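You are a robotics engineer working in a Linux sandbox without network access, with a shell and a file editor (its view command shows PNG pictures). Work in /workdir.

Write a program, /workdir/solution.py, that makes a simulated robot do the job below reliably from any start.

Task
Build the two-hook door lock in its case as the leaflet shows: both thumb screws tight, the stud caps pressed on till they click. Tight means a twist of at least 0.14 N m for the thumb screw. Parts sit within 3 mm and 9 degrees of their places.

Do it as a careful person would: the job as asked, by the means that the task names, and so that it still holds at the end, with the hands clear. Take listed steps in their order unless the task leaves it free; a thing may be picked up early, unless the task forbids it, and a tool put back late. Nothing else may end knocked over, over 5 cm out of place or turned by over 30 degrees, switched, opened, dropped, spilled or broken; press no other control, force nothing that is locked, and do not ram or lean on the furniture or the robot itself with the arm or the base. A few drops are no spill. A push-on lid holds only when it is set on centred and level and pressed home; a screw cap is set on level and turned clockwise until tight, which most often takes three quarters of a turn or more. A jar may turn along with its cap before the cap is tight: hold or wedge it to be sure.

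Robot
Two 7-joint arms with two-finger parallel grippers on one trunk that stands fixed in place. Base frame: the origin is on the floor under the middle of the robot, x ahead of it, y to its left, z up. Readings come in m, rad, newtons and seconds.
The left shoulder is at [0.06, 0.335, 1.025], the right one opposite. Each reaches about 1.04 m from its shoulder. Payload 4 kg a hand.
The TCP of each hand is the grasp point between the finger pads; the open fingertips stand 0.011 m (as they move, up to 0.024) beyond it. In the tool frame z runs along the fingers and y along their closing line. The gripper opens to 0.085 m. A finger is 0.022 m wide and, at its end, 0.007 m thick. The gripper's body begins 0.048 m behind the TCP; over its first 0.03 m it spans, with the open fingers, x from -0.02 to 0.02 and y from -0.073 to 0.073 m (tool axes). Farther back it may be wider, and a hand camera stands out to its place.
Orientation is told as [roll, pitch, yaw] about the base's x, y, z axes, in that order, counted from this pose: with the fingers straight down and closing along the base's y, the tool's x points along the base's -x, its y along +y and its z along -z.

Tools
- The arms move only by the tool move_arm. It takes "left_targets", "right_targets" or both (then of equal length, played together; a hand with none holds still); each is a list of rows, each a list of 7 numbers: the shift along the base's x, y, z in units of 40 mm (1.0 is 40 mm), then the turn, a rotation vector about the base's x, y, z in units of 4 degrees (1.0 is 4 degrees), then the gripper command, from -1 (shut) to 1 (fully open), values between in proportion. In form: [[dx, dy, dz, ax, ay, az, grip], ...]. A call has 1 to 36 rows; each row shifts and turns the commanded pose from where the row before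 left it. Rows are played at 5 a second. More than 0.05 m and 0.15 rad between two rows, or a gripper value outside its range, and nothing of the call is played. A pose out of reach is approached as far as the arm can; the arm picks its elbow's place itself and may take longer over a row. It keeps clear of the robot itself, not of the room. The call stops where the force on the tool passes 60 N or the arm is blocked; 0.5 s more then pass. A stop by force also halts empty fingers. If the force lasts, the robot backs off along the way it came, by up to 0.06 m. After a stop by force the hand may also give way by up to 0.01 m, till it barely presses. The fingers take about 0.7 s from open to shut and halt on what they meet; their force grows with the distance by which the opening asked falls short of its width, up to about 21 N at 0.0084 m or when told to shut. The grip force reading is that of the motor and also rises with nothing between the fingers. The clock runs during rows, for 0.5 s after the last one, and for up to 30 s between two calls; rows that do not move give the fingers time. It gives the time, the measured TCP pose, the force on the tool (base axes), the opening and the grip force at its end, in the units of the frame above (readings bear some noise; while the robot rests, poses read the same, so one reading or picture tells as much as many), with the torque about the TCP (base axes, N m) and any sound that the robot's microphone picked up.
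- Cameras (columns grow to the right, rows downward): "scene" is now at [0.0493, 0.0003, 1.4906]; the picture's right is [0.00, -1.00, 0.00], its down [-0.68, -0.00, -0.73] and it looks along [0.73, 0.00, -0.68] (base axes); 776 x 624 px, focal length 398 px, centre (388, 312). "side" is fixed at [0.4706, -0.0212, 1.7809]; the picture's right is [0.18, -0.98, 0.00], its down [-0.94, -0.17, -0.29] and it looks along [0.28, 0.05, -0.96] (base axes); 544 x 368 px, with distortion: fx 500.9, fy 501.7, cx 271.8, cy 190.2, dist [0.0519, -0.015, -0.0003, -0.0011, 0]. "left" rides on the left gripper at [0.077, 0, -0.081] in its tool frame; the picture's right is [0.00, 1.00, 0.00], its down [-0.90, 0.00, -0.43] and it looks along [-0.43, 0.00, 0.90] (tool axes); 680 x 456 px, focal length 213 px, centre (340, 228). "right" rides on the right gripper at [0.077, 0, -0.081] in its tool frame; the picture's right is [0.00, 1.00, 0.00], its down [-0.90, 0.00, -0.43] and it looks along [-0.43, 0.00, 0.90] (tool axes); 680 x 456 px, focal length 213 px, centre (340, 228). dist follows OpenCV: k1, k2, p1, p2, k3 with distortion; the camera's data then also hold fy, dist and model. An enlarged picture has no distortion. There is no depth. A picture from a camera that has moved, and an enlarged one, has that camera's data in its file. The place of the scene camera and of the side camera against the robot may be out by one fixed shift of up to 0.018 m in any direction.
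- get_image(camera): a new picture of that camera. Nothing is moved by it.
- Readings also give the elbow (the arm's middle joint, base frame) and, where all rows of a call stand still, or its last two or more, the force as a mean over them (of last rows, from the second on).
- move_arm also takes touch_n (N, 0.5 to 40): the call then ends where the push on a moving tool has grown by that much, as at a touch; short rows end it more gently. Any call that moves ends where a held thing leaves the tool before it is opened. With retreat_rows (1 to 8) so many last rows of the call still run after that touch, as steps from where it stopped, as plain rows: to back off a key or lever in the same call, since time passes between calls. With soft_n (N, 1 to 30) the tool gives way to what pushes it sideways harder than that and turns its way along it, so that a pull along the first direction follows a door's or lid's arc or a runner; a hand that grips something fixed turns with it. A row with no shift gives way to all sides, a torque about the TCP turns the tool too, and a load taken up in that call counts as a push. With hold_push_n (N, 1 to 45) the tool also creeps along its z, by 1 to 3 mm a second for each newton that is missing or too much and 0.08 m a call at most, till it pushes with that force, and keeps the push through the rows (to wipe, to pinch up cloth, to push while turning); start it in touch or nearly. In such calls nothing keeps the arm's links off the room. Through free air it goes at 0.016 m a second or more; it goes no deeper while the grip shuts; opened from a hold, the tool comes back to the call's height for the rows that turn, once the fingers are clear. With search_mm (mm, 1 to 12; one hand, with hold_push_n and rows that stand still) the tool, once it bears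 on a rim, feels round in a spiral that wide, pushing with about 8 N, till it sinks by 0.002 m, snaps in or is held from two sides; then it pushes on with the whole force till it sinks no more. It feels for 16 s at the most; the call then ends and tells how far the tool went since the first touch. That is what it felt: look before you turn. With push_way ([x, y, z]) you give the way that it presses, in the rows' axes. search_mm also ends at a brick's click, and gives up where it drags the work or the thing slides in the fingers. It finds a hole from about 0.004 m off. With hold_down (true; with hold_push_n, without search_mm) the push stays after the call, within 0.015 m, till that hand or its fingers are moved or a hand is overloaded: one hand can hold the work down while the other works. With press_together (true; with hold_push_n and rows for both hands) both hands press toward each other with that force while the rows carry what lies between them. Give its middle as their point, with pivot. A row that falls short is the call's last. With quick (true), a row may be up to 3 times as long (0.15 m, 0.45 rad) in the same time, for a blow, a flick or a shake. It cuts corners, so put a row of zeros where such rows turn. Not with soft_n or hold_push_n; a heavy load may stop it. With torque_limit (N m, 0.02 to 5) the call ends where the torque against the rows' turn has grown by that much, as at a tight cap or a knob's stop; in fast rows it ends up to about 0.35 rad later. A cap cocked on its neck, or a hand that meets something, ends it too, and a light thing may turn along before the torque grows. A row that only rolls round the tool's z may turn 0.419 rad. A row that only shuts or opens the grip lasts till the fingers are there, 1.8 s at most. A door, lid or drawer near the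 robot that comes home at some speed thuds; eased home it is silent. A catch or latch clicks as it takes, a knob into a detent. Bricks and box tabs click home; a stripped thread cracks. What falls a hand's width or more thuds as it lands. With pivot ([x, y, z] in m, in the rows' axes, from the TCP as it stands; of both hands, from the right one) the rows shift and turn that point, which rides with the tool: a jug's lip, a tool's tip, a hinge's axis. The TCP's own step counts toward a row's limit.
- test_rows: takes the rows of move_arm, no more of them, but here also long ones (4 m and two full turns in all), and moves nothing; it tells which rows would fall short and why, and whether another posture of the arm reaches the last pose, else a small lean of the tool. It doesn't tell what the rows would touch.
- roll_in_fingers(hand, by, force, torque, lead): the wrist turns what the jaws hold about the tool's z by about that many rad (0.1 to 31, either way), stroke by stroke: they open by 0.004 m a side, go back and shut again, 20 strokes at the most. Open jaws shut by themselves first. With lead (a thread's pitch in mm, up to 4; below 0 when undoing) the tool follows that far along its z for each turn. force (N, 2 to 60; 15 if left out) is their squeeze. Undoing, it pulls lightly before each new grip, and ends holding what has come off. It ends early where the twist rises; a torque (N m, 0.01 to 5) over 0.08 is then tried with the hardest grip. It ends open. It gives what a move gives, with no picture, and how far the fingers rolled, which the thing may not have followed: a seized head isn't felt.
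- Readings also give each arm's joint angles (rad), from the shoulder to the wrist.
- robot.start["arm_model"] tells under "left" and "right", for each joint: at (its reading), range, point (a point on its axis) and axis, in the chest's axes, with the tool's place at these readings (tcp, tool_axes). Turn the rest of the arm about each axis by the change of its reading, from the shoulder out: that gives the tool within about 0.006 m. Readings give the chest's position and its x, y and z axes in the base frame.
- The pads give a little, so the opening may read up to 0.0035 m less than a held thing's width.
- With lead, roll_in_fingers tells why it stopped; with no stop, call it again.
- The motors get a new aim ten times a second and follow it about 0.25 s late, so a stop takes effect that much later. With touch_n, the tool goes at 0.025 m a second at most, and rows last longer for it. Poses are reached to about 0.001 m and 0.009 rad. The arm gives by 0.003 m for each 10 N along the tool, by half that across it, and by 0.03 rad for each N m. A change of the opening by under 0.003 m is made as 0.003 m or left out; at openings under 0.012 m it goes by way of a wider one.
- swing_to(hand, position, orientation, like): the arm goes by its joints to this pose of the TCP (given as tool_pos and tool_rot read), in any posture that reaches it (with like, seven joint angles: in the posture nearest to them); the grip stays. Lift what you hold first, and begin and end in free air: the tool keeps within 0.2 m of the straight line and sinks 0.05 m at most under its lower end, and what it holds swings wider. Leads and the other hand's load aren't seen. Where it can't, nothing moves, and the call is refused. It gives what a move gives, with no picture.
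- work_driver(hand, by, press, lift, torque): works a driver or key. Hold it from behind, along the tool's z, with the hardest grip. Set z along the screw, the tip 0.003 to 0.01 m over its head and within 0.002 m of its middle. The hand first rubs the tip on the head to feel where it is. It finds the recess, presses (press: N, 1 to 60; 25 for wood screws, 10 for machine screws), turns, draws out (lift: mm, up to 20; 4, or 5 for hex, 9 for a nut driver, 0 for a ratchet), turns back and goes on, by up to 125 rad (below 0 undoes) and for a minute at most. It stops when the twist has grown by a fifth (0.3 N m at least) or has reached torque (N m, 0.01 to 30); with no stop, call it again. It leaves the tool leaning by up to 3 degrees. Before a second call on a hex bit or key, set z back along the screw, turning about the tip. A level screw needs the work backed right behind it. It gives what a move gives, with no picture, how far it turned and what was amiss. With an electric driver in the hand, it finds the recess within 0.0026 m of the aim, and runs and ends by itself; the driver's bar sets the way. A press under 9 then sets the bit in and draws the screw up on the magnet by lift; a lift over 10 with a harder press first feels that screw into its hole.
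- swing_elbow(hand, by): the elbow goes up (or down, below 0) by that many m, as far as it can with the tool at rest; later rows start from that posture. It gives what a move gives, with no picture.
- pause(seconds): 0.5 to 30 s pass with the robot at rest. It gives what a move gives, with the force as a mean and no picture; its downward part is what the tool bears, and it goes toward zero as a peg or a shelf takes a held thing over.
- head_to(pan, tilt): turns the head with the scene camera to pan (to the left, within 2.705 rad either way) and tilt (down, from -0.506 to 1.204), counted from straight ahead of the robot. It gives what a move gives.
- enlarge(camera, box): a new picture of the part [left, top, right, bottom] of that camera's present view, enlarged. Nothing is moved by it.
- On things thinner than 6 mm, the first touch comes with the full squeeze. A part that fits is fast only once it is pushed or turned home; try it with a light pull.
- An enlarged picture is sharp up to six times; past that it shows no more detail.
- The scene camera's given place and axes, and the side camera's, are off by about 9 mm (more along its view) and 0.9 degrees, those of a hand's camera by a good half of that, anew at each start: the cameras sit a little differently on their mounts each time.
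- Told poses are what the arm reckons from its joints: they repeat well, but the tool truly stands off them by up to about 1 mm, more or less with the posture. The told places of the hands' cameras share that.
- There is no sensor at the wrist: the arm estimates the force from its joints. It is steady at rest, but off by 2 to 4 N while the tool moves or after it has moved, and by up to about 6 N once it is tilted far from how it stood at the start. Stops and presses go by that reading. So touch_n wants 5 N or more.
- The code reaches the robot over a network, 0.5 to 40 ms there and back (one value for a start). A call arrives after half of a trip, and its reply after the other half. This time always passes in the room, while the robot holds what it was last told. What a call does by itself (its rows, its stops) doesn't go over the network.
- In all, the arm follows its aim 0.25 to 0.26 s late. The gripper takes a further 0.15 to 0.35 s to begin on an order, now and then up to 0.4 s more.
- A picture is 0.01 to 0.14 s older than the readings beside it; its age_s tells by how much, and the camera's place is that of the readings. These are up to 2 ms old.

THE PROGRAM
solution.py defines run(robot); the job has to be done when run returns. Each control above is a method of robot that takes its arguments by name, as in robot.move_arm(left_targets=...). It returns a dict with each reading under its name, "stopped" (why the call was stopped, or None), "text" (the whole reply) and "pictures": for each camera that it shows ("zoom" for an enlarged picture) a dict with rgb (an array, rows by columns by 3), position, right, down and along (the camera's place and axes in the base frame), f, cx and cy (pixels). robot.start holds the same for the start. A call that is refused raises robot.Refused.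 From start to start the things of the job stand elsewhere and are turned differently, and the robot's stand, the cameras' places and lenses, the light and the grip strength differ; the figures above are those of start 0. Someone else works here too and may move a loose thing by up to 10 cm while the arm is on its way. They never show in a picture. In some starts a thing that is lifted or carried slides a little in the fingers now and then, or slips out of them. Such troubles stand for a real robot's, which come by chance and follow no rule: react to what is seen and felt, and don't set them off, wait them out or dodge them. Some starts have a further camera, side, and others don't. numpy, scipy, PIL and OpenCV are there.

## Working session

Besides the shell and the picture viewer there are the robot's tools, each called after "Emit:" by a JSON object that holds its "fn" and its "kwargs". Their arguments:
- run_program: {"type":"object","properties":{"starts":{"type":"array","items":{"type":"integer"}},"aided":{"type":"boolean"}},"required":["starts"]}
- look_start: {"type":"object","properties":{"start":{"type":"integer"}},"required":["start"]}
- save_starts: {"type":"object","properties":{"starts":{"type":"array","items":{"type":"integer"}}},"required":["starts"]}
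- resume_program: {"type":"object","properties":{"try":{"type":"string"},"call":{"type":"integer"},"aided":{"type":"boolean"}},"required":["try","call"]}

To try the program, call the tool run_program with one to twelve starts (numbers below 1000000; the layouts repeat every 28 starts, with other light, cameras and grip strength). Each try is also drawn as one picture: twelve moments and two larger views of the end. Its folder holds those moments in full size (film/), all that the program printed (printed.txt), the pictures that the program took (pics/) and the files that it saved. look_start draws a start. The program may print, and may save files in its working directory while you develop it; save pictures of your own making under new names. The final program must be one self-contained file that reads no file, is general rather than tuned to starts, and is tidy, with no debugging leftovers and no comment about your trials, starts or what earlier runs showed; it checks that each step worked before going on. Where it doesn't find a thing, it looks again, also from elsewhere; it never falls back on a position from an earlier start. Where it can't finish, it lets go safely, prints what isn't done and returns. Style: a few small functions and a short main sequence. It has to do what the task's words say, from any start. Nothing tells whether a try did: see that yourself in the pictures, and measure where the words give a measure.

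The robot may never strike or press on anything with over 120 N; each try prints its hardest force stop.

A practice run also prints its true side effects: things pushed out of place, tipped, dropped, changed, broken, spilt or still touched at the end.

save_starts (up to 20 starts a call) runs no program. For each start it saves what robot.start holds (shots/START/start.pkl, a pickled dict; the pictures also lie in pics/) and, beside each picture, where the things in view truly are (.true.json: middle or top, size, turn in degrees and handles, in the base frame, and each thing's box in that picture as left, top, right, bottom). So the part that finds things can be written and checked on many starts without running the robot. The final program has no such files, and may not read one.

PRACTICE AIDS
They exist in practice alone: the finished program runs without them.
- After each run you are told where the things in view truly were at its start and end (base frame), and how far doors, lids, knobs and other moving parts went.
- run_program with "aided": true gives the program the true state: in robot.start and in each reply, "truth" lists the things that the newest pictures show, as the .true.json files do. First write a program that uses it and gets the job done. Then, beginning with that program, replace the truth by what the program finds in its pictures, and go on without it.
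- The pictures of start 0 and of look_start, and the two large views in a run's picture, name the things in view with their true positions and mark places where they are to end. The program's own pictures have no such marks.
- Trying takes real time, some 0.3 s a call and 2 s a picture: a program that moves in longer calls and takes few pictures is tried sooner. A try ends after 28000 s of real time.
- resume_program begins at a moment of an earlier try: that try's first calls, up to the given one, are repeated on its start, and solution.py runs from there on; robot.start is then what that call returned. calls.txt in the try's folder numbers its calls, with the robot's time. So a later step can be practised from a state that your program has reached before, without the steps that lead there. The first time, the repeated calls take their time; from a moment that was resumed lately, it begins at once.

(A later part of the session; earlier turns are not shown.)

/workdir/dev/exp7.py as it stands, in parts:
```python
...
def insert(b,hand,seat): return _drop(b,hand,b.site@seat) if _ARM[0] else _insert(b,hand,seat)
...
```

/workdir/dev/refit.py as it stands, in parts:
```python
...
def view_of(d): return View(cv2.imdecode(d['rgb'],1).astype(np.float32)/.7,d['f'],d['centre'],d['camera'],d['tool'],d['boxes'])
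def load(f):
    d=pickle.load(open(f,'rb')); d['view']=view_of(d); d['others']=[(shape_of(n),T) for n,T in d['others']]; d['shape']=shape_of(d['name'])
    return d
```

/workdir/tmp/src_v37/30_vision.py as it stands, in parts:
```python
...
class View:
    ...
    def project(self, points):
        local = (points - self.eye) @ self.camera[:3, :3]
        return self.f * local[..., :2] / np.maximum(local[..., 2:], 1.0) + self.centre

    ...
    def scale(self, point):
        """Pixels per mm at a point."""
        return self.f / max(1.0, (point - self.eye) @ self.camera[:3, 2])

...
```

```bash
cd /workdir; cat src/37_search.py src/50_plan.py
```

```text
# ---------------------------------------------------------------- finding a part that has fallen onto others

SEARCH_RADIUS = 90.0
NORMALS = heading(np.arange(16) * 22.5).T


def relief(points, cell, half, floor):
    """The height of the topmost point in each cell of a square grid round the origin."""
    grid = np.full((2 * half + 3,) * 2, floor, np.float32)
    cells = np.clip(np.round(points[:, :2] / cell).astype(int) + half + 1, 0, 2 * half + 2)
    np.maximum.at(grid, tuple(cells.T), points[:, 2].astype(np.float32))
    return grid[1:-1, 1:-1]


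def perches(kind, spot, points, cell):
    """Yields turns of a kind, each with the places near a spot where it could lie so on the table or on the points.

    At a place it lies at the tilt that lets its centroid sink lowest."""
    def heights(rot):
        depths = relief(body @ rot.T * (1, 1, -1), cell, span, -np.inf)
        under = np.isfinite(depths)
        return (grounds[under] + depths[under][:, None, None]).max(0) + 1

    body = kind.shape.skin - kind.shape.centroid
    near, span = int(SEARCH_RADIUS / cell), int(norm(body, axis=1).max() / cell) + 1
    body -= 1.2 * unit(body)
    grounds = sliding_window_view(relief(points - (*spot, 0), cell, near + span, TABLE), (2 * near + 1,) * 2)
    places = (np.stack(np.indices(grounds.shape[2:]), -1) - near) * cell + spot
    for rest in kind.rests:
        pitch, roll, _ = np.minimum(15, np.degrees(18 / np.ptp(body @ rest[:3, :3].T, axis=0)))
        tilts = [turn((a * roll, b * pitch, 0)) @ rest[:3, :3] for a in range(-3, 4) for b in range(-3, 4)]
        for yaw in kind.yaws(rest, 6 if kind.shape.radius > 60 else 15):
            rots = turn((0, 0, yaw)) @ tilts
            levels = np.array([heights(rot) for rot in rots])
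            for rot, level, stable in zip(rots, levels, levels < levels.min(0) + 0.7):
                if stable.any():
                    yield rot, np.c_[places[stable], level[stable]] - rot @ kind.shape.centroid


class Clues:
    """The edges in a view that could be a kind's, by their colour and since the known bodies don't account for them."""

    def __init__(self, view, kind, known, slack):
        self.view, self.shape, self.known = view, kind.shape, known
        self.suits = np.maximum(tones(view.smooth)[kind.tone], np.float32(0.4)) * (1 - greenness(view.smooth))
        contours = [contour(*body, view, [other for other in known if other is not body], 2.0, 6000) for body in known]
        self.marks = np.concatenate([view.project(c.points) for c in contours]).round().astype(int).T[::-1]
        self.claims = np.concatenate([c.evidence() for c in contours])
        normals, scale = np.concatenate([c.normals for c in contours]), view.scale(view.cast(view.centre, TABLE))
        slopes = np.stack([cv2.Sobel(view.smooth, cv2.CV_32F, *way, scale=1 / 8) for way in ((1, 0), (0, 1))], -1)
        whole, self.maps = np.sum(slopes ** 2, (2, 3)), np.zeros((len(NORMALS), *self.suits.shape), np.uint8)
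        for k, normal in enumerate(NORMALS.astype(np.float32)):
            slope = np.sum((slopes @ normal) ** 2, 2)
            crest = slope >= np.max([0.92 * whole] + [window(slope, 1.3 * s * normal, view.size) for s in BOTH], 0)
            taken = np.zeros(slope.shape, bool)
            taken[tuple(self.marks[:, np.abs(normals @ normal) > 0.85])] = True
            strength = slope / (slope + 16) * window(self.suits, -scale * normal, view.size) * crest
            strength[grown(taken, 3)] *= 0.2
            nearby = cv2.dilate(strength, np.ones((2 * int(slack * scale) + 1,) * 2, np.uint8))
            self.maps[k] = 255 * cv2.GaussianBlur(nearby, (0, 0), 0.7 * slack * scale)

    def rough(self, rot, places):
        """The evidence for the kind, so turned, at each of many places."""
        middle = places.mean(0)
        c = contour(self.shape, pose(middle, rot=rot), self.view, most=60)
        pixels = self.view.project(c.points + (places - middle)[:, None])
        u, v = np.clip(pixels, 0, self.view.size - 1).astype(int).T
        return c.spacing * c.weights @ (self.maps[np.argmax(c.normals @ NORMALS.T, 1)[:, None], v, u] / 255 - 0.25)

    def gain(self, T):
        """How much better the view is explained with the kind at T, where it hides some of the known edges."""
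        mask, corner = self.view.silhouette(self.shape, T, margin=4)
        mask = window(grown(mask, 2).astype(np.uint8), -corner, self.view.size) > 0
        c = contour(self.shape, T, self.view, self.known)
        suited = np.sqrt(np.sum(self.suits[mask]) / max(1, mask.sum()))
        return c.evidence(suited).sum() - self.claims[mask[tuple(self.marks)]].sum()


def search(kind, spot, views, things, guesses):
    """The likeliest pose of a kind, among the known things near a spot or near one of the guesses, and its gain."""
    def refined(T):
        turns = np.minimum(8, np.degrees(3 * cell / norm((shape.high - shape.low) * (1 - np.eye(3)), axis=1)))
        for wide in (1.0, 0.4):
            T = fit(shape, T, wide * freedom(T, [0.8 * cell] * 3, turns, T @ pose(shape.middle)), views, known).pose
        return T

    shape, cell, guesses, leads = kind.shape, 2 + kind.shape.radius / 40, list(guesses), []
    known = [thing.body for thing in things]
    clues = [Clues(view, kind, known, cell / 2) for view in views]
    for rot, places in perches(kind, spot, np.concatenate([thing.skin for thing in things]), cell):
        scores = sum(clue.rough(rot, places) for clue in clues)
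        leads += [(scores[k], pose(places[k], rot=rot)) for k in np.argsort(scores)[-3:]]
    for _, T in sorted(leads, key=lambda lead: -lead[0]):
        if all(norm(apply(T - other, shape.corners), axis=1).max() > 3 * cell for other in guesses):
            guesses.append(T)
        if len(guesses) > 24:
            break
    poses = [refined(T) for T in guesses]
    gains = [sum(clue.gain(T) * marking(shape, T, clue.view) ** 0.3 for clue in clues) for T in poses]
    return poses[np.argmax(gains)], max(gains)
# ---------------------------------------------------------------- choosing a hand, a grip and a way

NOTHING = np.zeros((0, 3))
DETOUR = 8.0
PLAIN = ("plunger", "detent", "guide", "lever")


@dataclass
class Hold:
    """A way to grip a part: the tool's pose in the part's frame with the fingers as deep as they need go,
    and points between the gripped faces with their places along the grip's span."""
    grip: Grip
    tool: np.ndarray
    patch: np.ndarray
    along: np.ndarray
    cost: float

    def backed(self, by):
        return self.tool @ pose((0, 0, -by))

    def looseness(self, back):
        """A cost for how little of the pads, and how far from the grip's middle, bears on the part."""
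        x, _, z = apply(inv(self.backed(back)), self.patch).T
        bite = np.minimum(PAD_WIDTH / 2 - np.abs(x), fingertip(self.grip.width) - z)
        if bite.max() < 1.7:
            return np.inf
        return 10 / min(bite.max(), 7) + abs(self.along[bite > 0].mean()) / 6

    def clearance(self, T, points, spare, margin):
        """How far the tool must back off, with the part at T, to be clear of the table and the points."""
        tool, width = T @ self.tool, self.grip.width
        if tool[2, 2] > -0.45:
            return 99.0
        boxes = gripper_boxes(width, width + spare)
        lowest = np.where(tool[2, :3] > 0, boxes[:, 0], boxes[:, 1]) @ tool[2, :3] + tool[2, 3] - TABLE
        sunk = max(0.2 - lowest[:6].min(), 6 - lowest[6:].min()) / -tool[2, 2]
        crowded = overreach(tool, boxes, points, margin) + min(1.0, 0.1 * np.ptp(self.grip.heights))
        return np.clip(max(sunk, crowded), 0, 99)


def overreach(tool, boxes, points, margin):
    """How far the tool must back off along its axis for its boxes, widened by a margin, to be clear of the points."""
    x, y, z = apply(inv(tool), points).T
    near = (np.abs(x) < 110) & (np.abs(y) < 80) & (z < 30)
    x, y, z = x[near], np.abs(y[near]), z[near]
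    inside = [z[(x > low[0] - margin) & (x < high[0] + margin) & (y > low[1] - margin) & (y < high[1] + margin)] - high[2]
              for low, high in boxes if high[1] > 0]
    return -np.concatenate(inside + [[99.0]]).min()


def corner_grips(kind):
    """Grips on opposite corners of a plain small part, for where its faces can't be got at."""
    for across in range(0, 180, 15) if kind.name in PLAIN else ():
        outline, frame = kind.shape.solids[0].rings[1, :, :2], turn((0, 0, across))[:2, :2]
        ends = outline[[np.argmin(outline @ frame[:, 0]), np.argmax(outline @ frame[:, 0])]]
        width, skew = np.abs((ends[1] - ends[0]) @ frame)
        if across % 90 and skew < min(14, 0.45 * width):
            yield Grip(width, across, (-1, 1), (0, kind.shape.high[2] - skew / 3), 8 - skew / 2, ends.mean(0), 12)


def end_grips(kind):
    """The grip on the top and the foot of a small part, for when it lies on its side."""
    (x0, y0, _), (x1, y1, height) = 0.8 * kind.shape.low, kind.shape.high * (0.8, 0.8, 1)
    return [Grip(height, 0, (y0, y1), (x0, x1), 6, (-height / 2, 0), 3, 90)] * (kind.name in PLAIN + ("cylinder", "cap"))


def as_it_lies(thing):
    """A stand-in for a thing, with grips from all sides on it as it lies: across its centroid, or if perched beside it."""
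    frame = pose((*apply(thing.pose, thing.kind.shape.centroid)[:2], thing.skin[:, 2].min()))
    shape, grips = Assembly([(thing.kind.shape, inv(frame) @ thing.pose)]), []
    for across, station in itertools.product(range(0, 180, 5), range(-36, 37, 12) if thing.perched else (0,)):
        axes = turn((0, 0, across))
        turned = shape.skin @ axes
        between = turned[np.abs(turned[:, 1] - station) < PAD_WIDTH / 2]
        (near, _, low), (far, _, high) = between.min(0, initial=np.inf), between.max(0, initial=-np.inf)
        if near < 0 < far < near + FULLY_OPEN - APPROACH and high > low + 2:
            centre, cost = axes[:2, :2] @ ((near + far) / 2, station), (far - near + abs(station)) / 5
            grips.append(Grip(far - near, across, (-1, 1), (low, high), 8 * (not thing.perched), tuple(centre), cost))
    kind = Kind("part", 1, thing.kind.tone, 360, grips=tuple(grips))
    kind.shape = shape
    return Thing(kind, frame, perched=thing.perched)


@cache
def holds_of(kind):
    holds = []
    for grip in (*kind.grips, *corner_grips(kind), *end_grips(kind)):
        bearings = range(0, 360, ROUND) if grip.across is None else (grip.across, grip.across + 180)
        (u0, u1), (z0, z1) = grip.span, grip.heights
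        patch = np.mgrid[u0:u1 + 0.1, :1, z0:z1 + 0.1:0.5].reshape(3, -1).T
        boxes = gripper_boxes(grip.width + 1.5, grip.width + APPROACH, slack=2.0)
        for across, shift, tilt in itertools.product(bearings, set(grip.shift * np.linspace(-1, 1, 5)), range(-180, 180, 10)):
            frame = pose(rot=turn(grip.roll * Y)) @ pose((*grip.centre, 0), across - 90)
            pinch = tool_pose(0, 0, (z0 + min(z1, z0 + 14)) / 2, 0, tilt) @ pose((shift, 0, 8 - fingertip(grip.width)))
            hold = Hold(grip, frame @ pinch, apply(frame, patch), patch[:, 0], grip.cost + abs(shift) / 30)
            if any((rest @ hold.tool)[2, 2] < -0.45 for rest in kind.rests):
                hold.tool = hold.backed(max(0, overreach(hold.tool, boxes, kind.shape.skin, 0) + 1))
                holds += [hold] * bool(hold.looseness(0) < np.inf)
    return holds


@dataclass
class Plan:
    """A hand, its hold, its tool's pose in the part's frame, its opening, and which of the goals the part is to go to."""
    hand: Hand
    hold: Hold
    tool: np.ndarray
    opening: float
    goal: int
    cost: float


def around(points, T, radius=230):
    return points[norm(points[:, :2] - T[:2, 3], axis=1) < radius]


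def strains(hands, places, tools):
    """The strain for each place of a part, each hand, and each pose of the tool in the part's frame."""
    return batched(lambda some: np.stack([hand.strain(some[:, None] @ tools) for hand in hands], 1), places, 15)


def cheapest_first(costs):
    """Yields the indices of an array from its least value on."""
    for some in np.array_split(np.argsort(costs, None), 100):
        yield from zip(*np.unravel_index(some, costs.shape))


def best_plan(hands, thing, goals, extra, points, spare=APPROACH):
    """The cheapest way to take a thing to one of the goals, each with an extra cost, or None.

    A thing that has fallen onto others is best taken by tall faces, and if need be with little opening to spare."""
    start, goals = thing.pose, np.array(goals)
    holds = [hold for hold in holds_of(thing.kind) if (start @ hold.tool)[2, 2] < -0.45]
    tools = np.array([hold.tool for hold in holds]).reshape(-1, 4, 4)
    bounds = strains(hands, goals, tools) + strains(hands, start[None], tools)
    bounds += np.array([hold.cost + 40 * thing.perched / max(6, np.ptp(hold.grip.heights)) for hold in holds])
    bounds += np.reshape(extra, (-1, 1, 1))
    near_start, near_goal = around(points, start), cache(lambda g: around(points, goals[g]))
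    at_start = cache(lambda h: holds[h].clearance(start, near_start, spare, (spare - 2.5) / 3))
    at_goal = cache(lambda g, h: holds[h].clearance(goals[g], near_goal(g), RELEASE, 0.5))
    start_cost = cache(lambda h: holds[h].looseness(at_start(h)))
    best, limit = None, np.inf
    for g, k, h in cheapest_first(bounds):
        if not bounds[g, k, h] + 1.4 < limit or at_goal.cache_info().currsize > 2000:
            break
        if bounds[g, k, h] + start_cost(h) < limit:
            back = max(at_start(h), at_goal(g, h) - thing.kind.drop)
            cost = bounds[g, k, h] + holds[h].looseness(back)
            if cost < limit:
                best, limit = Plan(hands[k], holds[h], holds[h].backed(back), holds[h].grip.width + spare, g, cost), cost
    if best is None and thing.perched and spare == APPROACH:
        return best_plan(hands, thing, goals, extra, points, 3.0)
    return best


def hold_costs(hands, kind, places, points):
    """Half the cost of each hand and hold, for each of many places where a part lies the same way up."""
    holds, near = holds_of(kind), around(points, places[0])
    own = np.array([hold.cost + hold.looseness(hold.clearance(places[0], near, RELEASE, 0.5)) for hold in holds]) / 2
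    usable = np.isfinite(own)
    costs = np.full((len(places), len(hands), len(holds)), np.inf, np.float32)
    costs[:, :, usable] = own[usable] + strains(hands, places, np.array([hold.tool for hold in holds])[usable])
    return costs


def clear_spots(table, kind, rest, clouds, most=2000):
    """The roomiest places on the table where a part may be set down among the clouds of points, and a cost for each."""
    step = 20 if kind.shape.radius > 60 else 30
    spots = np.array([pose((x, y, TABLE), yaw) for yaw in range(0, 360, 30)
                      for x in range(520, 790, step) for y in range(-440, 441, step)]) @ rest
    room = table.room(clouds, spots, kind.shape.skin[::len(kind.shape.skin) // 150 + 1])
    best = np.argsort(np.random.default_rng(0).uniform(0, 15, len(room)) - np.minimum(room, 45))
    best = best[room[best] > min(14, room.max() - 3)][:most]
    return spots[best], np.maximum(45 - room[best], 0) / 5


def stopovers(hands, table, thing, clouds, goal, lock):
    """The best places to set a thing down on its way to a goal in the lock, and what each leaves to be paid.

    A part that has fallen over is stood upright first, which may take several stops."""
    kind, groups, gaps = thing.kind, [], table.gaps([*clouds, table.backdrop], edge=False)
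    palms = np.array([apply(hold.tool, (0, 0, -90)) for hold in holds_of(kind)])

    def costs_at(places):
        cramped = batched(lambda some: gaps[table.cells(placed(some, palms))], places, 100) < 65
        cramped &= apply(places[0], palms)[:, 2] < TABLE + 75
        return hold_costs(hands, kind, places, NOTHING) + np.float32(8) * cramped[:, None]

    for rest in kind.rests[:1 if thing.upright else None]:
        places, crowding = clear_spots(table, kind, rest, clouds, 2000 if thing.upright else 500)
        leaving, lying = costs_at(places), np.full(len(places), 0 if rest is kind.rests[0] else np.inf)
        for lean in [rest] if thing.upright else kind.leans(rest):
            spots = places @ inv(rest) @ lean
            groups.append((spots, crowding, lying, leaving, leaving if lean is rest else costs_at(spots)))
    spots, crowding, lying, leaving, arriving = map(np.concatenate, zip(*groups))
    onward = (leaving + hold_costs(hands, kind, goal[None], lock)).min((1, 2)) + crowding + lying
    for _ in range(3):
        by_hold = (arriving + onward[:, None, None]).min(0)
        onward = np.minimum(onward, (leaving + by_hold).min((1, 2)) + crowding + DETOUR)
    onward += norm(spots[:, :2, 3] - thing.pose[:2, 3], axis=1) / 200
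    whole = (arriving + hold_costs(hands, kind, thing.pose[None], np.concatenate(clouds))).min((1, 2)) + onward
    best = np.argsort(whole)[:200]
    return spots[best], onward[best]


SITE = np.array([(x, y, 0) for x in np.linspace(-126, 126, 43) for y in np.linspace(-32, 36, 12)] +
                [(x, y, 0) for x in np.linspace(-66, 80, 25) for y in np.linspace(-53, -32, 5)])


def in_the_way(thing, site):
    """How far a thing is from where the lock will take up room with the case at a site."""
    return cdist(thing.skin[::len(thing.skin) // 60 + 1, :2], apply(site, SITE)[:, :2]).min()


def site_costs(hands, table, case, things):
    """Sites for the case, its present one first, with a cost for the reach and the clearing that each would take."""
    sites = np.array([case.pose] + [pose((x, y, TABLE), side * 90 + yaw) for side in BOTH for yaw in range(-30, 31, 10)
                                    for x in range(550, 720, 10) for y in range(-150, 151, 10)])
    room = table.room([thing.skin for thing in things if not thing.kind.grips], sites, SITE)
    sites, room = sites[room > 8], room[room > 8]
    costs = np.maximum(25 - room, 0) / 6 + np.maximum(70 - table.room([], sites, SITE), 0) / 15
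    costs += np.array([5.0 * (not np.allclose(site, case.pose)) for site in sites])
    for thing in things:
        if thing.kind.grips and thing is not case:
            gap = table.room([thing.skin], sites, SITE, edge=False)
            costs += np.where(gap < 12, 20 if thing.kind.name == "screw" else 12, np.maximum(35 - gap, 0) / 8)
    for name, *seat in LEAFLET:
        seats = sites[:, :3, :3] @ seat + sites[:, :3, 3]
        spans = np.array([norm(seats[:, :2] - hand.shoulder[:2], axis=1) for hand in hands])
        costs += np.maximum(spans.min(0) - 690, 0) / (1 if name == "screw" else 6)
        for thing in (thing for thing in things if thing.kind.name == name):
            far = [max(norm(thing.middle[:2] - hand.shoulder[:2]) - 710, 0) / 25 for hand in hands]
            direct = (np.maximum(spans - 680, 0) / 10 + np.array(far)[:, None]).min(0)
            costs += np.minimum(direct, min(far) + 8) / thing.kind.count
    return sites, costs
```

```bash
cd /workdir; cat dev/t_q2.py; cat src/20_parts.py; grep -n "def marking" -A22 src/3*.py; grep -n "def tones" -A14 src/3*.py; grep -n "class Contour" -A52 src/30_vision.py
```

```text
import sys; sys.path.insert(0,'/workdir/dev')
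from refit import *
def bench_of(d):
    b=Bench.__new__(Bench); b.hands=[]; b.handled={}
    for x in d['hands']: h=Hand.__new__(Hand); h.__dict__.update(x); h.load=None; b.hands.append(h)
    b.things=[Thing(**dict(t,kind=KINDS[t['kind']])) for t in d['things']]
    b.table=Table.__new__(Table); b.table.__dict__.update(d['table']); b.__dict__.update(d['rest']); return b
if __name__=='__main__':
  for f in sys.argv[1:]:
    d=pickle.load(open(f,'rb'))
    if d['found'] is None: continue
    b=bench_of(d['state']); t=Thing(KINDS[d['kind']],d['found'],perched=True,fallen=True); b.things.append(t)
    seat=next(pose(s) for n,*s in LEAFLET if n==t.kind.name); t0=time.time()
    spots,extra=b.stopovers(t,b.vacancies(t.kind)[0]); p=best_plan(b.hands,t,spots,extra,b.obstacles(t))
    print(f[5:],d['kind'],np.isfinite(extra).sum(),p and (p.hand.side,p.hold.grip.width,round(p.opening-p.hold.grip.width),round(p.cost,1),(t.pose@p.tool)[:3,2].round(2)),f'{time.time()-t0:.0f}s')
# ---------------------------------------------------------------- the shapes of the parts

BEVEL = (0.3, 0.3)
BOTH = (-1, 1)
STAND_HOLES = (-50, 0, 50)


def pin(r, x, y, low, high, taper=(3.0, 1.2)):
    return Solid(circle(r, x, y), low, high, top=taper)


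def bore(r, x, y, low, high, rim=UPPER):
    return Solid(circle(r, x, y), low, high, hole=True, rim=rim)


def block(x0, x1, y0, y1, low, high, r=0.0, **kind):
    return Solid(rectangle(x0, x1, y0, y1, r), low, high, **kind)


def case_shape():
    ring = heading(np.linspace(129, 411, 12)).T
    solids = [block(-110, 110, -31, 31, 0, 3, r=4, top=BEVEL), block(-20, 20, 28, 31, 0, 7.5, top=BEVEL),
              block(18, 40, -22.3, 1.3, 3, 8), block(19.2, 38.8, -21.1, 0.1, 3, 8, hole=True),
              block(-37.6, -20.4, -25, 4.5, 3, 8), block(-36.3, -21.7, -25, 3.2, 3, 8, hole=True),
              Solid(np.r_[15.1 * ring, 13.8 * ring[::-1]] + (0, -5), 3, 8)]
    for s in BOTH:
        solids += [block(20 * s, 110 * s, 28, 31, 0, 21, top=BEVEL), block(107 * s, 110 * s, -26.5, 31, 0, 21, top=BEVEL),
                   block(20 * s, 44 * s, 16.5, 28, 3, 8), block(21.4 * s, 42.6 * s, 17.8, 27.5, 3, 8, hole=True),
                   pin(6.5, 96 * s, 17, 3, 21, (0.5, 0.5)), bore(2.8, 96 * s, 17, 9, 21),
                   pin(3.5, 92 * s, -11, 3, 29), pin(4, 58 * s, -5, 3, 19.5)]
        solids += [pin(2, x * s, y, 3, 9, (2.5, 1)) for x, y in ((8.7, 13), (49.3, -22), (66.7, -22))]
    return Shape(*solids)


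CRANK = [(6, 9.6), (6, 17), (4.2, 21.2), (0, 23)]


def hook_shape():
    boss = mirrored([(6, -9.6), (9.2, -6.3), (11, -2.3), (11, 2.3), (9.2, 6.3)] + CRANK)
    claw = [(-6, -38), (-2.9, -44), (4.1, -47), (13, -46), (19, -41), (21, -34), (20, -29.1), (14.1, -29.1),
            (13, -35), (10, -37), (6, -35)]
    return Shape(Solid(list(boss) + claw, 0, 9, top=BEVEL), bore(4.5, 0, 0, 0, 9), pin(2.5, 0, 17, 9, 17))


def hub_shape():
    disc = [(2, -11.8), (5.8, -10.5), (9, -7.9), (11.1, -4.4), (11.9, -0.5), (11.4, 3.4), (9.7, 6.9), (7, 9.5)]
    return Shape(Solid(mirrored(disc + CRANK), 0, 9, top=BEVEL), block(-4.65, 4.65, -4.65, 4.65, 0, 9, hole=True),
                 pin(2.5, 0, 17, 9, 17))


def faceplate_shape():
    outline = [(125, 0), (125, 18), (-125, 18), (-125, 0)]
    for x, height in ((-58, 10), (-29, 12), (58, 10)):
        outline += [(x - 7, 0), (x - 7, height), (x + 7, height), (x + 7, 0)]
    solids = [Solid(outline, -20, -16, along="y")]
    for s in BOTH:
        solids += [block(82 * s, 102 * s, -16, 10, 0, 12), bore(4.05, 92 * s, 0, 0, 12)]
    return Shape(*solids)


def cover_shape():
    solids = [block(-110, 110, -29, 29, 0, 3, r=4, top=BEVEL), bore(6.5, 0, -7, 0, 3)]
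    for s in BOTH:
        solids += [bore(3.3, 96 * s, 15, 0, 3), bore(4.1, 92 * s, -13, 0, 3), pin(3, 62 * s, 16, 3, 28, (3, 1))]
    return Shape(*solids)


def backplate_shape():
    return Shape(block(-76, 76, -24, 24, 0, 9, r=9, top=(0.5, 0.5)), bore(6.5, 0, -10, 0, 9), bore(9, -32, -8, 0, 9),
                 bore(3.55, -62, 13, 0, 9), bore(3.55, 62, 13, 0, 9))


def handle_shape():
    arch = mirrored([(34, 41.8), (42, 38.2), (46, 30), (47, 0), (36.3, 0), (34, 25), (29.2, 29.6)])
    foot = mirrored([(7.2, 44.3), (9, 54), (9, 62), (7.8, 66.5), (4.5, 69.8), (0, 71)])[:, ::-1]
    solids = [Solid(arch, -7, 7, top=(1, 1), foot=(1, 1), along="y")]
    for s in BOTH:
        solids += [Solid(foot * (s, 1), 0, 8, top=(0.5, 0.5)), bore(3.55, 62 * s, 0, 0, 8)]
    return Shape(*solids)


def lever_shape():
    half = [(0, -9.5), (4.7, -8.2), (8.2, -4.7), (9.5, 0), (8.1, 5.1), (5, 28), (2.4, 31)]
    return Shape(Solid(mirrored(half)[:, ::-1], 0, 16, top=(0.6, 0.6)),
                 block(-4.5, 4.5, -4.5, 4.5, 0, 13, hole=True, rim=LOWER))


SHAPES = {
    "case": case_shape(), "hook": hook_shape(), "hub": hub_shape(), "faceplate": faceplate_shape(),
    "cover": cover_shape(), "backplate": backplate_shape(), "handle": handle_shape(), "lever": lever_shape(),
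    "plunger": Shape(Solid(mirrored([(2, -21), (5.9, -15), (5.7, 21)]), 0, 11)),
    "detent": Shape(block(-8, 8, -9, 9, 0, 13.2, top=BEVEL, foot=(0.5, 0.5)), bore(3.6, 0, 0, 13, 13.2)),
    "guide": Shape(block(-9, 9, -4, 4, 0, 15.8, top=(0.5, 0.5), foot=(0.5, 0.5))),
    "bar": Shape(block(-70, 70, -6.5, 6.5, 0, 6, r=4.5, top=BEVEL), *(bore(3.35, x, 0, 0, 6) for x in (-58, 0, 58))),
    "screw": Shape(Solid(circle(9.9), 11.5, 22, top=(0.7, 0.7), foot=(0.7, 0.7)), Solid(circle(3), 0, 11.5, foot=(2, 1))),
    "spindle": Shape(block(-4, 4, -4, 4, 0, 43, top=(2, 1.5))),
    "cylinder": Shape(Solid(circle(8.5), 0, 22, top=(0.7, 0.7), foot=(1.5, 1)), bore(5.5, 0, 0, 21.8, 22),
                      block(-0.7, 0.7, -4.3, 4.3, 21, 22, hole=True)),
    "cap": Shape(Solid(circle(7), 0, 12, top=(2, 3)), bore(3.7, 0, 0, 0, 8, LOWER)),
    "rack": Shape(block(-40, 40, -5, 5, 0, 4), block(40, 50, -65, 65, 0, 10), block(-50, -40, -65, 65, 0, 10)),
    "stand": Shape(block(-75, 75, -16, 16, 0, 18.5, r=3, top=(0.5, 0.5)), *(bore(3.1, x, 0, 4, 18.5) for x in STAND_HOLES)),
}
src/30_vision.py:169:def marking(shape, T, view):
src/30_vision.py-170-    """A factor for or against a pose that turns up a hole or mark (a shape's last solid): the view has to show it."""
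src/30_vision.py-171-    mark = shape.solids[-1]
src/30_vision.py-172-    if not mark.hole or T[2, 2] * (1 if mark.rim == UPPER else -1) < 0.9:
src/30_vision.py-173-        return 1.0
src/30_vision.py-174-    rim = apply(T, mark.rings[mark.rim])
src/30_vision.py-175-    inside, outside = (np.median(view.colours(view.project(rim + by * (rim - rim.mean(0)))[None]), 1) for by in (-0.5, 0.3))
src/30_vision.py-176-    return 1.6 if norm(inside - outside) > 0.2 * norm(inside + outside) else 0.5
src/30_vision.py-177-
src/30_vision.py-178-
src/30_vision.py-179-DRAWS = np.random.default_rng(0).normal(size=(2500, 6)) * np.linspace(0, 1.6, 2500)[:, None] ** 0.5
src/30_vision.py-180-
src/30_vision.py-181-
src/30_vision.py-182-def best_draw(contours, T, spread, z, extent):
src/30_vision.py-183-    """Of many poses within an extent of z, the one whose edges meet most of the pictures', and how closely they lie."""
src/30_vision.py-184-    draws, score, gaps = extent * DRAWS, 0, []
src/30_vision.py-185-    for c in contours:
src/30_vision.py-186-        moves = c.pose_slopes(T) @ spread @ draws.T
src/30_vision.py-187-        reach = int(np.clip(np.percentile(np.abs(moves[:, -200:]), 98), 4, 90))
src/30_vision.py-188-        gaps.append(max(1.0, reach / 12))
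src/30_vision.py-189-        strength = c.edges(reach)[1]
src/30_vision.py-190-        bell = -(np.arange(-round(2 * gaps[-1]), round(2 * gaps[-1]) + 1) / gaps[-1]) ** 2 / 6
src/30_vision.py-191-        ridge = np.pad(ndimage.grey_dilation(strength, structure=bell[None]).clip(0), ((0, 0), (1, 1)))
src/35_survey.py:7:def tones(rgb):
src/35_survey.py-8-    """For each tone of part, the pixels whose colour suits it."""
src/35_survey.py-9-    red, green, blue = np.moveaxis(rgb, -1, 0)
src/35_survey.py-10-    warm, ruddy = (red - blue) / (red + blue + 30) > 0.19, (red - green) / (red + green + 30) > 0.21
src/35_survey.py-11-    glare, dark = rgb.min(-1) > 150, rgb.max(-1) < 110
src/35_survey.py-12-    return {"brass": warm & ~ruddy | glare, "red": ruddy, "black": dark & ~warm, "grey": ~warm, "pale": ~warm & ~dark}
src/35_survey.py-13-
src/35_survey.py-14-
src/35_survey.py-15-def grown(mask, by):
src/35_survey.py-16-    return cv2.dilate(mask.astype(np.uint8), cv2.getStructuringElement(cv2.MORPH_ELLIPSE, (2 * by + 1,) * 2)) > 0
src/35_survey.py-17-
src/35_survey.py-18-
src/35_survey.py-19-def window(image, corner, size):
src/35_survey.py-20-    """A part of an image, with zeros where it reaches beyond."""
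src/35_survey.py-21-    shift = np.float32([[1, 0, -corner[0]], [0, 1, -corner[1]]])
83:class Contour:
84-    """Points on the edges of a body that a view shows, their outward normals there, and which lie on its outline."""
85-    view: View
86-    points: np.ndarray
87-    normals: np.ndarray
88-    outline: np.ndarray
89-    spacing: float
90-
91-    @property
92-    def weights(self):
93-        return np.where(self.outline, 1.0, 0.5)
94-
95-    def pose_slopes(self, T):
96-        """How far each point moves along its normal, in pixels, with a nudge of T."""
97-        slopes = np.einsum("ni,nij->nj", self.normals, self.view.pixel_slopes(self.points))
98-        return np.c_[slopes, np.radians(np.cross(self.points - T[:3, 3], slopes))]
99-
100-    def bareness(self, green=0.9, bright=110):
101-        """The share of the outline just inside of which the picture shows the table, at least so green and bright."""
102-        inset = max(3.0, 0.8 * self.view.scale(self.points[0]))
103-        colours = self.view.colours((self.view.project(self.points) - inset * self.normals)[:, None])[:, 0]
104-        return np.sum(self.outline & (greenness(colours) > green) & (colours[:, 1] > bright)) / max(1, self.outline.sum())
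105-
106-    def evidence(self, trust=1.0):
107-        """For each point, how much the picture speaks for it or against it."""
108-        if not len(self.points):
109-            return np.zeros(0)
110-        where, strength = self.edges(4)
111-        return self.spacing * self.weights * (trust * np.max(strength * np.exp(-where ** 2 / 3), 1) - CHANCE_SUPPORT)
112-
113-    def edges(self, reach):
114-        """The picture's edges along each normal: their offsets in pixels, and strengths from 0 to 1."""
115-        along = np.arange(-reach - 4, reach + 5)
116-        across = self.normals[:, None, ::-1] * (1, -1) * np.array([-1.5, 0, 1.5])[:, None]
117-        line = self.view.project(self.points)[:, None] + along[:, None] * self.normals[:, None]
118-        profile = self.view.colours(line[:, :, None] + across[:, None]).mean(2)
119-        slope = norm(profile[:, 4:-2] - profile[:, 2:-4], axis=2) / 2
120-        left, mid, right = slope[:, :-2], slope[:, 1:-1], slope[:, 2:]
121-        peak = (mid > left) & (mid >= right)
122-        where = along[4:-4] + peak * (left - right) / np.minimum(2 * (left - 2 * mid + right), -1e-6)
123-        strength = peak * mid ** 2 / (mid ** 2 + 4.0 ** 2) * (mid / (ndimage.maximum_filter1d(mid, 7, axis=1) + 1e-6)) ** 2
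124-        green = greenness(profile)
125-        before, after = green[:, 1:-7], green[:, 7:-1]
126-        return where, strength * np.where(self.outline[:, None], 1 - 0.7 * before, 1 - 0.7 * np.minimum(before, after))
127-
128-
129-def contour(shape, T, view, others=(), spacing=3.0, most=500):
130-    """What a view shows of a shape's outline and sharp edges."""
131-    start, end, one, other = shape.edges.transpose(1, 0, 2)
132-    sight = apply(inv(T), view.eye) - start
133-    facing = (np.sum(one * sight, 1) > 0).astype(int) + (np.sum(other * sight, 1) > 0)
134-    seen = np.flatnonzero((facing == 1) | (facing == 2) & shape.sharp)
135-    a, b = apply(T, start[seen]), apply(T, end[seen])
```

```bash
cd /workdir; cat dev/refit.py | head -30; cat > dev/showq.py <<'EOF'
import sys; sys.path.insert(0,'/workdir/dev')
from t_q2 import *
rows=[]
for arg in sys.argv[1:]:
    f,xyz=arg.split(':'); p=np.array(eval(xyz),float); d=pickle.load(open('runs/029_start%s.pkl'%f,'rb')); row=[]
    for x in d['views']:
        v=view_of(x); c=v.project(p[None])[0]; r=32*v.scale(p)
        im=cv2.warpAffine(v.smooth,np.float32([[130/r,0,130-c[0]*130/r],[0,130/r,130-c[1]*130/r]]),(260,260))
        row.append((im[:,:,::-1]*1.2).clip(0,255).astype(np.uint8))
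    rows.append(np.hstack(row))
if len(rows)%2: rows.append(rows[0]*0)
cv2.imwrite('tmp/q.png',np.vstack([np.hstack(rows[k:k+2]) for k in range(0,len(rows),2)]))
EOF
grep -n "^def " dev/refit.py; python dev/showq.py 87/q042:751,114,750 93/q033:589,-11,794 94/q039:504,-71,746 90/q062:656,-160,750 85/q027:527,-31,752 60/q043:657,-32,747
```

```text
import sys,pickle,glob; sys.path.insert(0,'/workdir/dev')
from lib import *
def shape_of(n): return SHAPES[n] if isinstance(n,str) else Assembly([(SHAPES[k],T) for k,T in n])
def view_of(d): return View(cv2.imdecode(d['rgb'],1).astype(np.float32)/.7,d['f'],d['centre'],d['camera'],d['tool'],d['boxes'])
def load(f):
    d=pickle.load(open(f,'rb')); d['view']=view_of(d); d['others']=[(shape_of(n),T) for n,T in d['others']]; d['shape']=shape_of(d['name'])
    return d
3:def shape_of(n): return SHAPES[n] if isinstance(n,str) else Assembly([(SHAPES[k],T) for k,T in n])
4:def view_of(d): return View(cv2.imdecode(d['rgb'],1).astype(np.float32)/.7,d['f'],d['centre'],d['camera'],d['tool'],d['boxes'])
5:def load(f):
```

View /workdir/tmp/q.png

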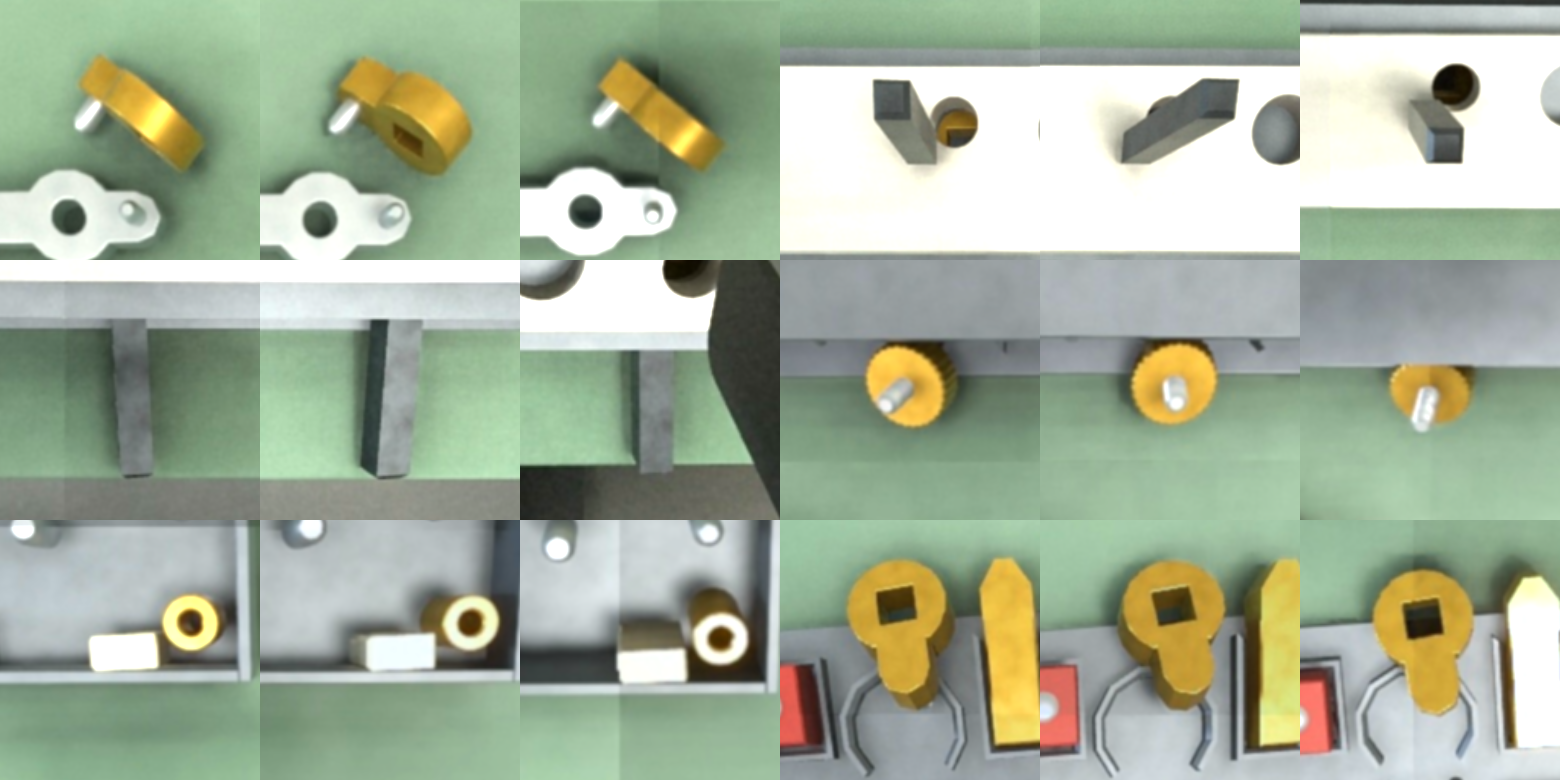

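```bash
cd /workdir; grep -an "" runs/029_start90/log.txt | sed -n '/STEP 3/,/660s/p' | cut -d: -f2- | cut -c1-210 | head -90; echo; grep -a -B8 "was refused" runs/029_start97/log.txt | cut -c1-200 | head -12
```

```text
67s c55 o0 STEP 3 set_up_case
67s c55 o0 RESULT case True
67s c55 o0 STEP 4 fit_part cover
67s c55 o0 PICK cover [758.8  82.6 749.6] [ -0.2   0.5 -98.9]
94s c61 o1    fit locate cover 0.82 [ 0.3 -2.4 -0.2 -0.6 -0.4 -0. ]
117s c69 o1    reach True level 0.0->1.0 gap 3.3 off [ 0.6 -0.  -0.3  0.2  0.   0.3]
119s c70 o1    shut 58.0
120s c71 o1   picked right 58 open 58.0 cost 7.3 stance [758.  74. 799. -99.  40.  -0.] goal [ 698.1 -201.   761. ] [  0.    0.  -87.8]
126s c73 o1 DROP cover f 0.70 cover 0.30 [ 726. -112.  799.]
126s c74 o1 TRUTH dropped [([740.0, -112.0, 767.0], -85.0, 31)]
126s c74 o1 TROUBLE staged drop
150s c101 o1 SURVEY wanted ['guide', 'cover'] found [('guide', '[499.4 -52.9 740. ] [ 0.   0.  87.9]'), ('cover', '[ 733.7 -117.2  735.4] [  1.4   4.6 -84.4]')]
164s c116 o2 SEARCH cover [ 734. -118.] gain 26.8 (array([ 741.3, -112.8,  767.6]), array([ 0.  , -0.5 ,  0.87]), -85) 20s
164s c117 o2 TRUTH searched [([740.0, -112.0, 767.0], -85.0, 31)]
164s c117 o2 PICK cover [ 734.3 -113.4  755.5] [-24.4  22.3 -83.2]
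188s c120 o3    fit locate cover 0.77 [-0.1 -0.1 -0.7  0.1  0.2 -0.1]
193s c123 o3    reach True level 0.0->0.0 gap 12.8 off [-0.   0.  -1.8  0.1  0.2 -0.2]
195s c124 o3    shut 6.0
196s c125 o3   picked right 6 open 6.0 cost 24.4 stance [ 754. -178.  815. -164.   10.   -7.] goal [620.  60. 740.] [ -0.  -0. -90.]
196s c125 o3   SETDOWN cover [620.  60. 740.] [ -0.  -0. -90.]
200s c128 o4    fit swivelled cover -0.02 [-1.1 -0.5 -1.2 -1.  -0.2  1. ] | 0.06 [-52.  -34.6   3.1  -3.3   2.9  49.5]
205s c131 o4    lowered [-1.1  0.7  9.4]
209s c133 o4 PICK cover [618.9  60.7 740. ] [ -0.  -0. -90.]
221s c139 o5    fit locate cover -0.03 [ 0.4  1.   0.3  1.9 -0.3 -5.2] | 0.02 [-0.2  2.5 -2.7 -0.3  0.  65.3]
221s c139 o5 TROUBLE the cover is not as it was
264s c174 o5 SURVEY wanted ['hook', 'cover'] found [('hook', '[788.8 -83.5 740. ] [  0.    0.  -15.5]'), ('cover', '[699.9   8.  747.3] [ -0.7  -7.5 169.3]')]
285s c194 o6 SEARCH cover [700.   7.] gain 26.3 (array([696.7,   3.2, 764. ]), array([-0.  , -0.37,  0.93]), 169) 21s
285s c195 o6 TRUTH searched [([697.0, 3.0, 764.0], 169.0, 22)]
326s c202 o7    fit locate hook 0.41 [-2.5 -0.6  0.   0.   0.   0. ] | 0.41 [-2.5 -0.6  0.   0.   0.   0. ]
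343s c220 o8 SEARCH hook [788. -97.] gain 18.6 (array([788.9, -95.8, 750.3]), array([0.04, 0.  , 1.  ]), -16) 13s
343s c221 o8 TRUTH searched [([788.0, -95.0, 748.0], -15.0, 0), ([538.0, 111.0, 748.0], 13.0, 0)]
343s c221 o8 PICK cover [697.6   8.2 751. ] [ -3.  -31.6 166.7]
370s c224 o8    tuck left [ 274.  400. 1380.]
377s c229 o9    fit locate cover 0.68 [-0.4  0.3 -0.4 -0.   0.2  0. ]
380s c231 o9    reach True level 0.0->0.0 gap 6.7 off [ 0.2  0.3 -1.6  0.  -0.1 -0.1]
382s c232 o9    shut 6.0
384s c233 o9   picked left 6 open 6.0 cost 20.9 stance [631.  -2. 808. 273.  11.   5.] goal [620.  60. 740.] [ 0.  0. 90.]
384s c233 o9   SETDOWN cover [620.  60. 740.] [ 0.  0. 90.]
392s c237 o10    fit swivelled cover 0.58 [-3.2 -0.4 -0.5  0.4  0.  -2. ] | 0.59 [-3.5 -0.4 -0.9  0.3  0.1 -1.9]
398s c239 o10    lowered [-0.  -0.4 -0. ]
401s c241 o10 PICK cover [620.   59.6 740. ] [ 0.  0. 90.]
423s c252 o11    fit locate cover 0.65 [ 1.7 -0.6 -0.  -0.   0.1  0.1] | 0.72 [ 1.5 -0.5  0.1 -0.1  0.  -0.1]
430s c256 o11    reach True level 0.0->0.0 gap 4.0 off [ 0.3  0.5  0.5  0.1 -0.   0.1]
431s c257 o11    shut 6.0
433s c258 o11   picked right 6 open 6.0 cost 9.4 stance [605.  -3. 804. -14.   0.  -0.] goal [ 693.8 -201.5  761. ] [  0.    0.  -89.5]
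446s c262 o12    fit fit_held cover 0.62 [-0.2  0.2 -0.7  0.6 -0.2  0.1] | 0.62 [-0.2  0.2 -0.7  0.6 -0.2  0.1]
446s c263 o13    fit locate_lock lock 0.51 [-0.7 -0.5 -0.2 -0.1  0.2 -0.1]
454s c267 o13    touch cover [-0.4  0.2  0.1 -0.1  0.1 -0.1] level 0.2
454s c267 o13    pressed True [-0.4  0.2  0.1 -0.1  0.1 -0.1] [1.0, 0.5, 0.3]
457s c270 o14    fit locate_lock lock 0.39 [-0.2  0.   0.1  0.1  0.   0.1] | 0.45 [-9.5 -3.4 -0.2  0.  -0.  -0.1]
457s c271 o15    fit inspect cover 0.09 [-0.7  0.4 -0.3  1.2 -0.2  0.8] | 0.05 [-0.1  0.1  0.   0.   0.   1.9]
457s c271 o15   VERIFY cover 0.09 [-0.4 -0.7 -0.3  0.2  1.2  0.8] level [-0.1 -0.1  1.9]
465s c276 o15    reach False level 0.5->0.5 gap 25.0 off [ 0.3  0.6  8.3  0.4 -0.1  0.1]
465s c276 o15 TROUBLE the fingers did not close on the cover
488s c302 o15 SURVEY wanted ['lock', 'cover'] found [('cover', '[ 694.1 -203.2  761. ] [  0.2  -1.1 -89.7]'), ('lock', '[ 692.5 -202.9  740. ] [  0.    0.  -89.7]')]
501s c317 o16 SEARCH cover [ 694. -203.] gain 56.7 (array([ 693.3, -203.1,  775.6]), array([0.  , 0.01, 1.  ]), -90) 21s
501s c318 o16 TRUTH searched [([692.0, -203.0, 775.0], -90.0, 0)]
501s c318 o16 PICK cover [ 693.4 -203.1  761.6] [  0.2  -0.4 -89.6]
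532s c322 o17    fit locate cover 0.84 [-0.7  0.5 -0.4  0.4 -0.2  0. ]
536s c325 o17    reach True level 0.0->0.0 gap 20.7 off [-0.3  0.4 -1.9  0.1  0.1 -0.1]
538s c326 o17    shut 58.0
539s c327 o17   picked right 58 open 58.0 cost 17.1 stance [ 692. -203.  813.  -90.    0.    0.] goal [ 580. -440.  740.] [  -0.   -0. -120.]
539s c327 o17   SETDOWN cover [ 580. -440.  740.] [  -0.   -0. -120.]
543s c330 o18    fit fit_held cover 0.75 [-0.1 -0.2 -0.1 -0.1  0.2  0.1] | 0.75 [-0.1 -0.2 -0.2 -0.1  0.4  0.1] | 0.76 [-0.1 -0.2 -0.2 -0.1  0.3  0.1]
547s c332 o18    lowered [-0.2 -0.6 -0.8]
551s c334 o18 PICK cover [ 579.8 -440.6  740. ] [   0.    0. -120.]
552s c336 o19    fit locate cover 0.82 [ 0.1 -0.2  0.2  0.2 -0.  -0.5] | 0.83 [ 0.1 -0.2  0.2  0.2 -0.1 -0.5]
558s c339 o19    reach True level 0.0->0.8 gap 2.1 off [ 0.3  0.1  0.4 -0.   0.2 -0.2]
560s c340 o19    shut 58.0
561s c341 o19   picked right 58 open 58.0 cost 3.6 stance [ 580. -441.  796. -121.   -0.   -0.] goal [ 694.5 -202.9  761. ] [  0.    0.  -89.7]
565s c344 o20    fit fit_held cover 0.73 [ 0.1 -0.3  0.4  0.2 -0.   0.1] | 0.77 [ 0.1 -0.4  0.9  0.3 -0.   0.1] | 0.77 [ 0.1 -0.4  0.9  0.3 -0.   0.1]
565s c345 o21    fit locate_lock lock 0.50 [ 1.1  2.5 -0.4  0.   0.  -0.8]
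568s c347 o21    touch cover [-0.1  0.2  8.6 -0.1 -0.   0.1] level 1.3
569s c348 o21    pressed False [-0.3  0.7  8.5 -0.1 -0.   0.3] [-0.1, -0.9, 9.5]
573s c352 o22    fit fit_held cover 0.75 [ 0.  -0.   0.2  0.2  0.  -0. ] | 0.76 [ 0.  -0.1  0.5  0.3  0.   0. ] | 0.76 [ 0.  -0.1  0.5  0.3  0.   0. ]
573s c353 o23    fit locate_lock lock 0.51 [ 0.8  1.4  0.6  0.   0.  -0.5]
583s c360 o23    touch cover [-0.1  0.6  8.5  0.3  0.3 -0.2] level 0.6
585s c361 o23    pressed False [-0.1  0.7  8.4  0.1  0.2 -0.2] [-2.6, 0.2, 9.8]
588s c365 o24    fit fit_held cover 0.76 [-0.  -0.1  0.1 -0.   0.  -0. ] | 0.77 [-0.  -0.1  0.3 -0.   0.  -0. ] | 0.77 [-0.  -0.   0.3 -0.   0.  -0. ]
588s c366 o25    fit locate_lock lock 0.50 [ 1.   0.4  0.5 -0.   0.  -0.7]
596s c371 o25    touch cover [-0.3  0.6  8.2 -0.   0.1  0. ] level 0.2
597s c372 o25    pressed False [-0.3  0.7  8.  -0.3  0.2 -0. ] [-3.1, -0.1, 10.1]
601s c376 o26    fit fit_held cover 0.75 [-0.   0.   0.1  0.1  0.  -0. ] | 0.75 [-0.   0.   0.1  0.1  0.1 -0. ] | 0.74 [-0.   0.   0.1  0.1  0.1 -0. ]
601s c377 o27    fit locate_lock lock 0.38 [ 0.2  0.2  0.1  0.  -0.   0. ] | 0.41 [ 1.1  1.5  0.2 -0.  -0.  -0.6]
607s c381 o27    touch cover [ 0.1 -0.3  8.  -0.3  0.2 -0.1] level -0.0
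608s c382 o27    pressed False [-0.   1.1  8.  -0.5  0.1  0. ] [-0.4, 1.5, 8.8]
612s c386 o28    fit fit_held cover 0.75 [ 0.   0.   0.   0.1  0.  -0. ] | 0.75 [ 0.   0.   0.1  0.1  0.1 -0. ] | 0.75 [ 0.   0.   0.1  0.2  0.1 -0. ]
612s c387 o29    fit locate_lock lock 0.32 [ 0.1 -0.7  0.2 -0.   0.   0.1] | 0.46 [ 0.8  0.7  0.2  0.   0.  -0.8]
618s c391 o29    touch cover [ 0.2  0.4  7.7 -0.1  0.1 -0.1] level -0.3
620s c392 o29    pressed False [ 0.2  0.7  7.7 -0.3  0.1 -0.1] [-2.6, 0.2, 8.9]

808s c544 o42    touch hook [ 0.3 -0.3 14.4 -0.2 -0.4 -0. ] level -0.0
810s c545 o42    pressed False [ 0.4 -0.6 13.1 -0.5 -0.4 -0. ] [-2.7, -3.5, 11.3]
814s c549 o43    fit fit_held hook 0.25 [ 0.6 -0.3 -0.2 -0.1 -0.1 -0.9] | 0.71 [  1.1   0.    0.3   0.  -10.1   0.6] | 0.71 [  1.1   0.    0.3   0.  -10.2   0.6]
814s c550 o44    fit locate_lock lock 0.46 [-0.   0.   0.1  0.1  0.   0.2]
826s c557 o44    touch hook [ 0.3  0.3 16.  -0.6 -0.4  0.1] level -0.0
828s c558 o44    pressed False [ 0.7  1.2 13.4 -0.4 -0.4  0. ] [-1.7, 1.1, 11.4]
832s c562 o45    fit fit_held hook 0.25 [-1.   0.1  0.5  0.2 -0.1  0.6] | 0.70 [  1.2   0.1   0.5  -0.  -10.3   0.2]
832s c563 o46    fit locate_lock lock 0.45 [-0.3 -0.2  0.   0.  -0.   0. ]
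835s c565 o46 TROUBLE move_arm was refused: row 2 steps farther than a row can; nothing moved
--
1158s c795 o76    touch hook [ 0.1 -0.1 14.9  0.1  0.1  0.1] level -0.0
1160s c796 o76    pressed False [ 0.1 -0.5 13.2  0.1  0.   0.2] [-4.7, -2.4, 11.9]
```

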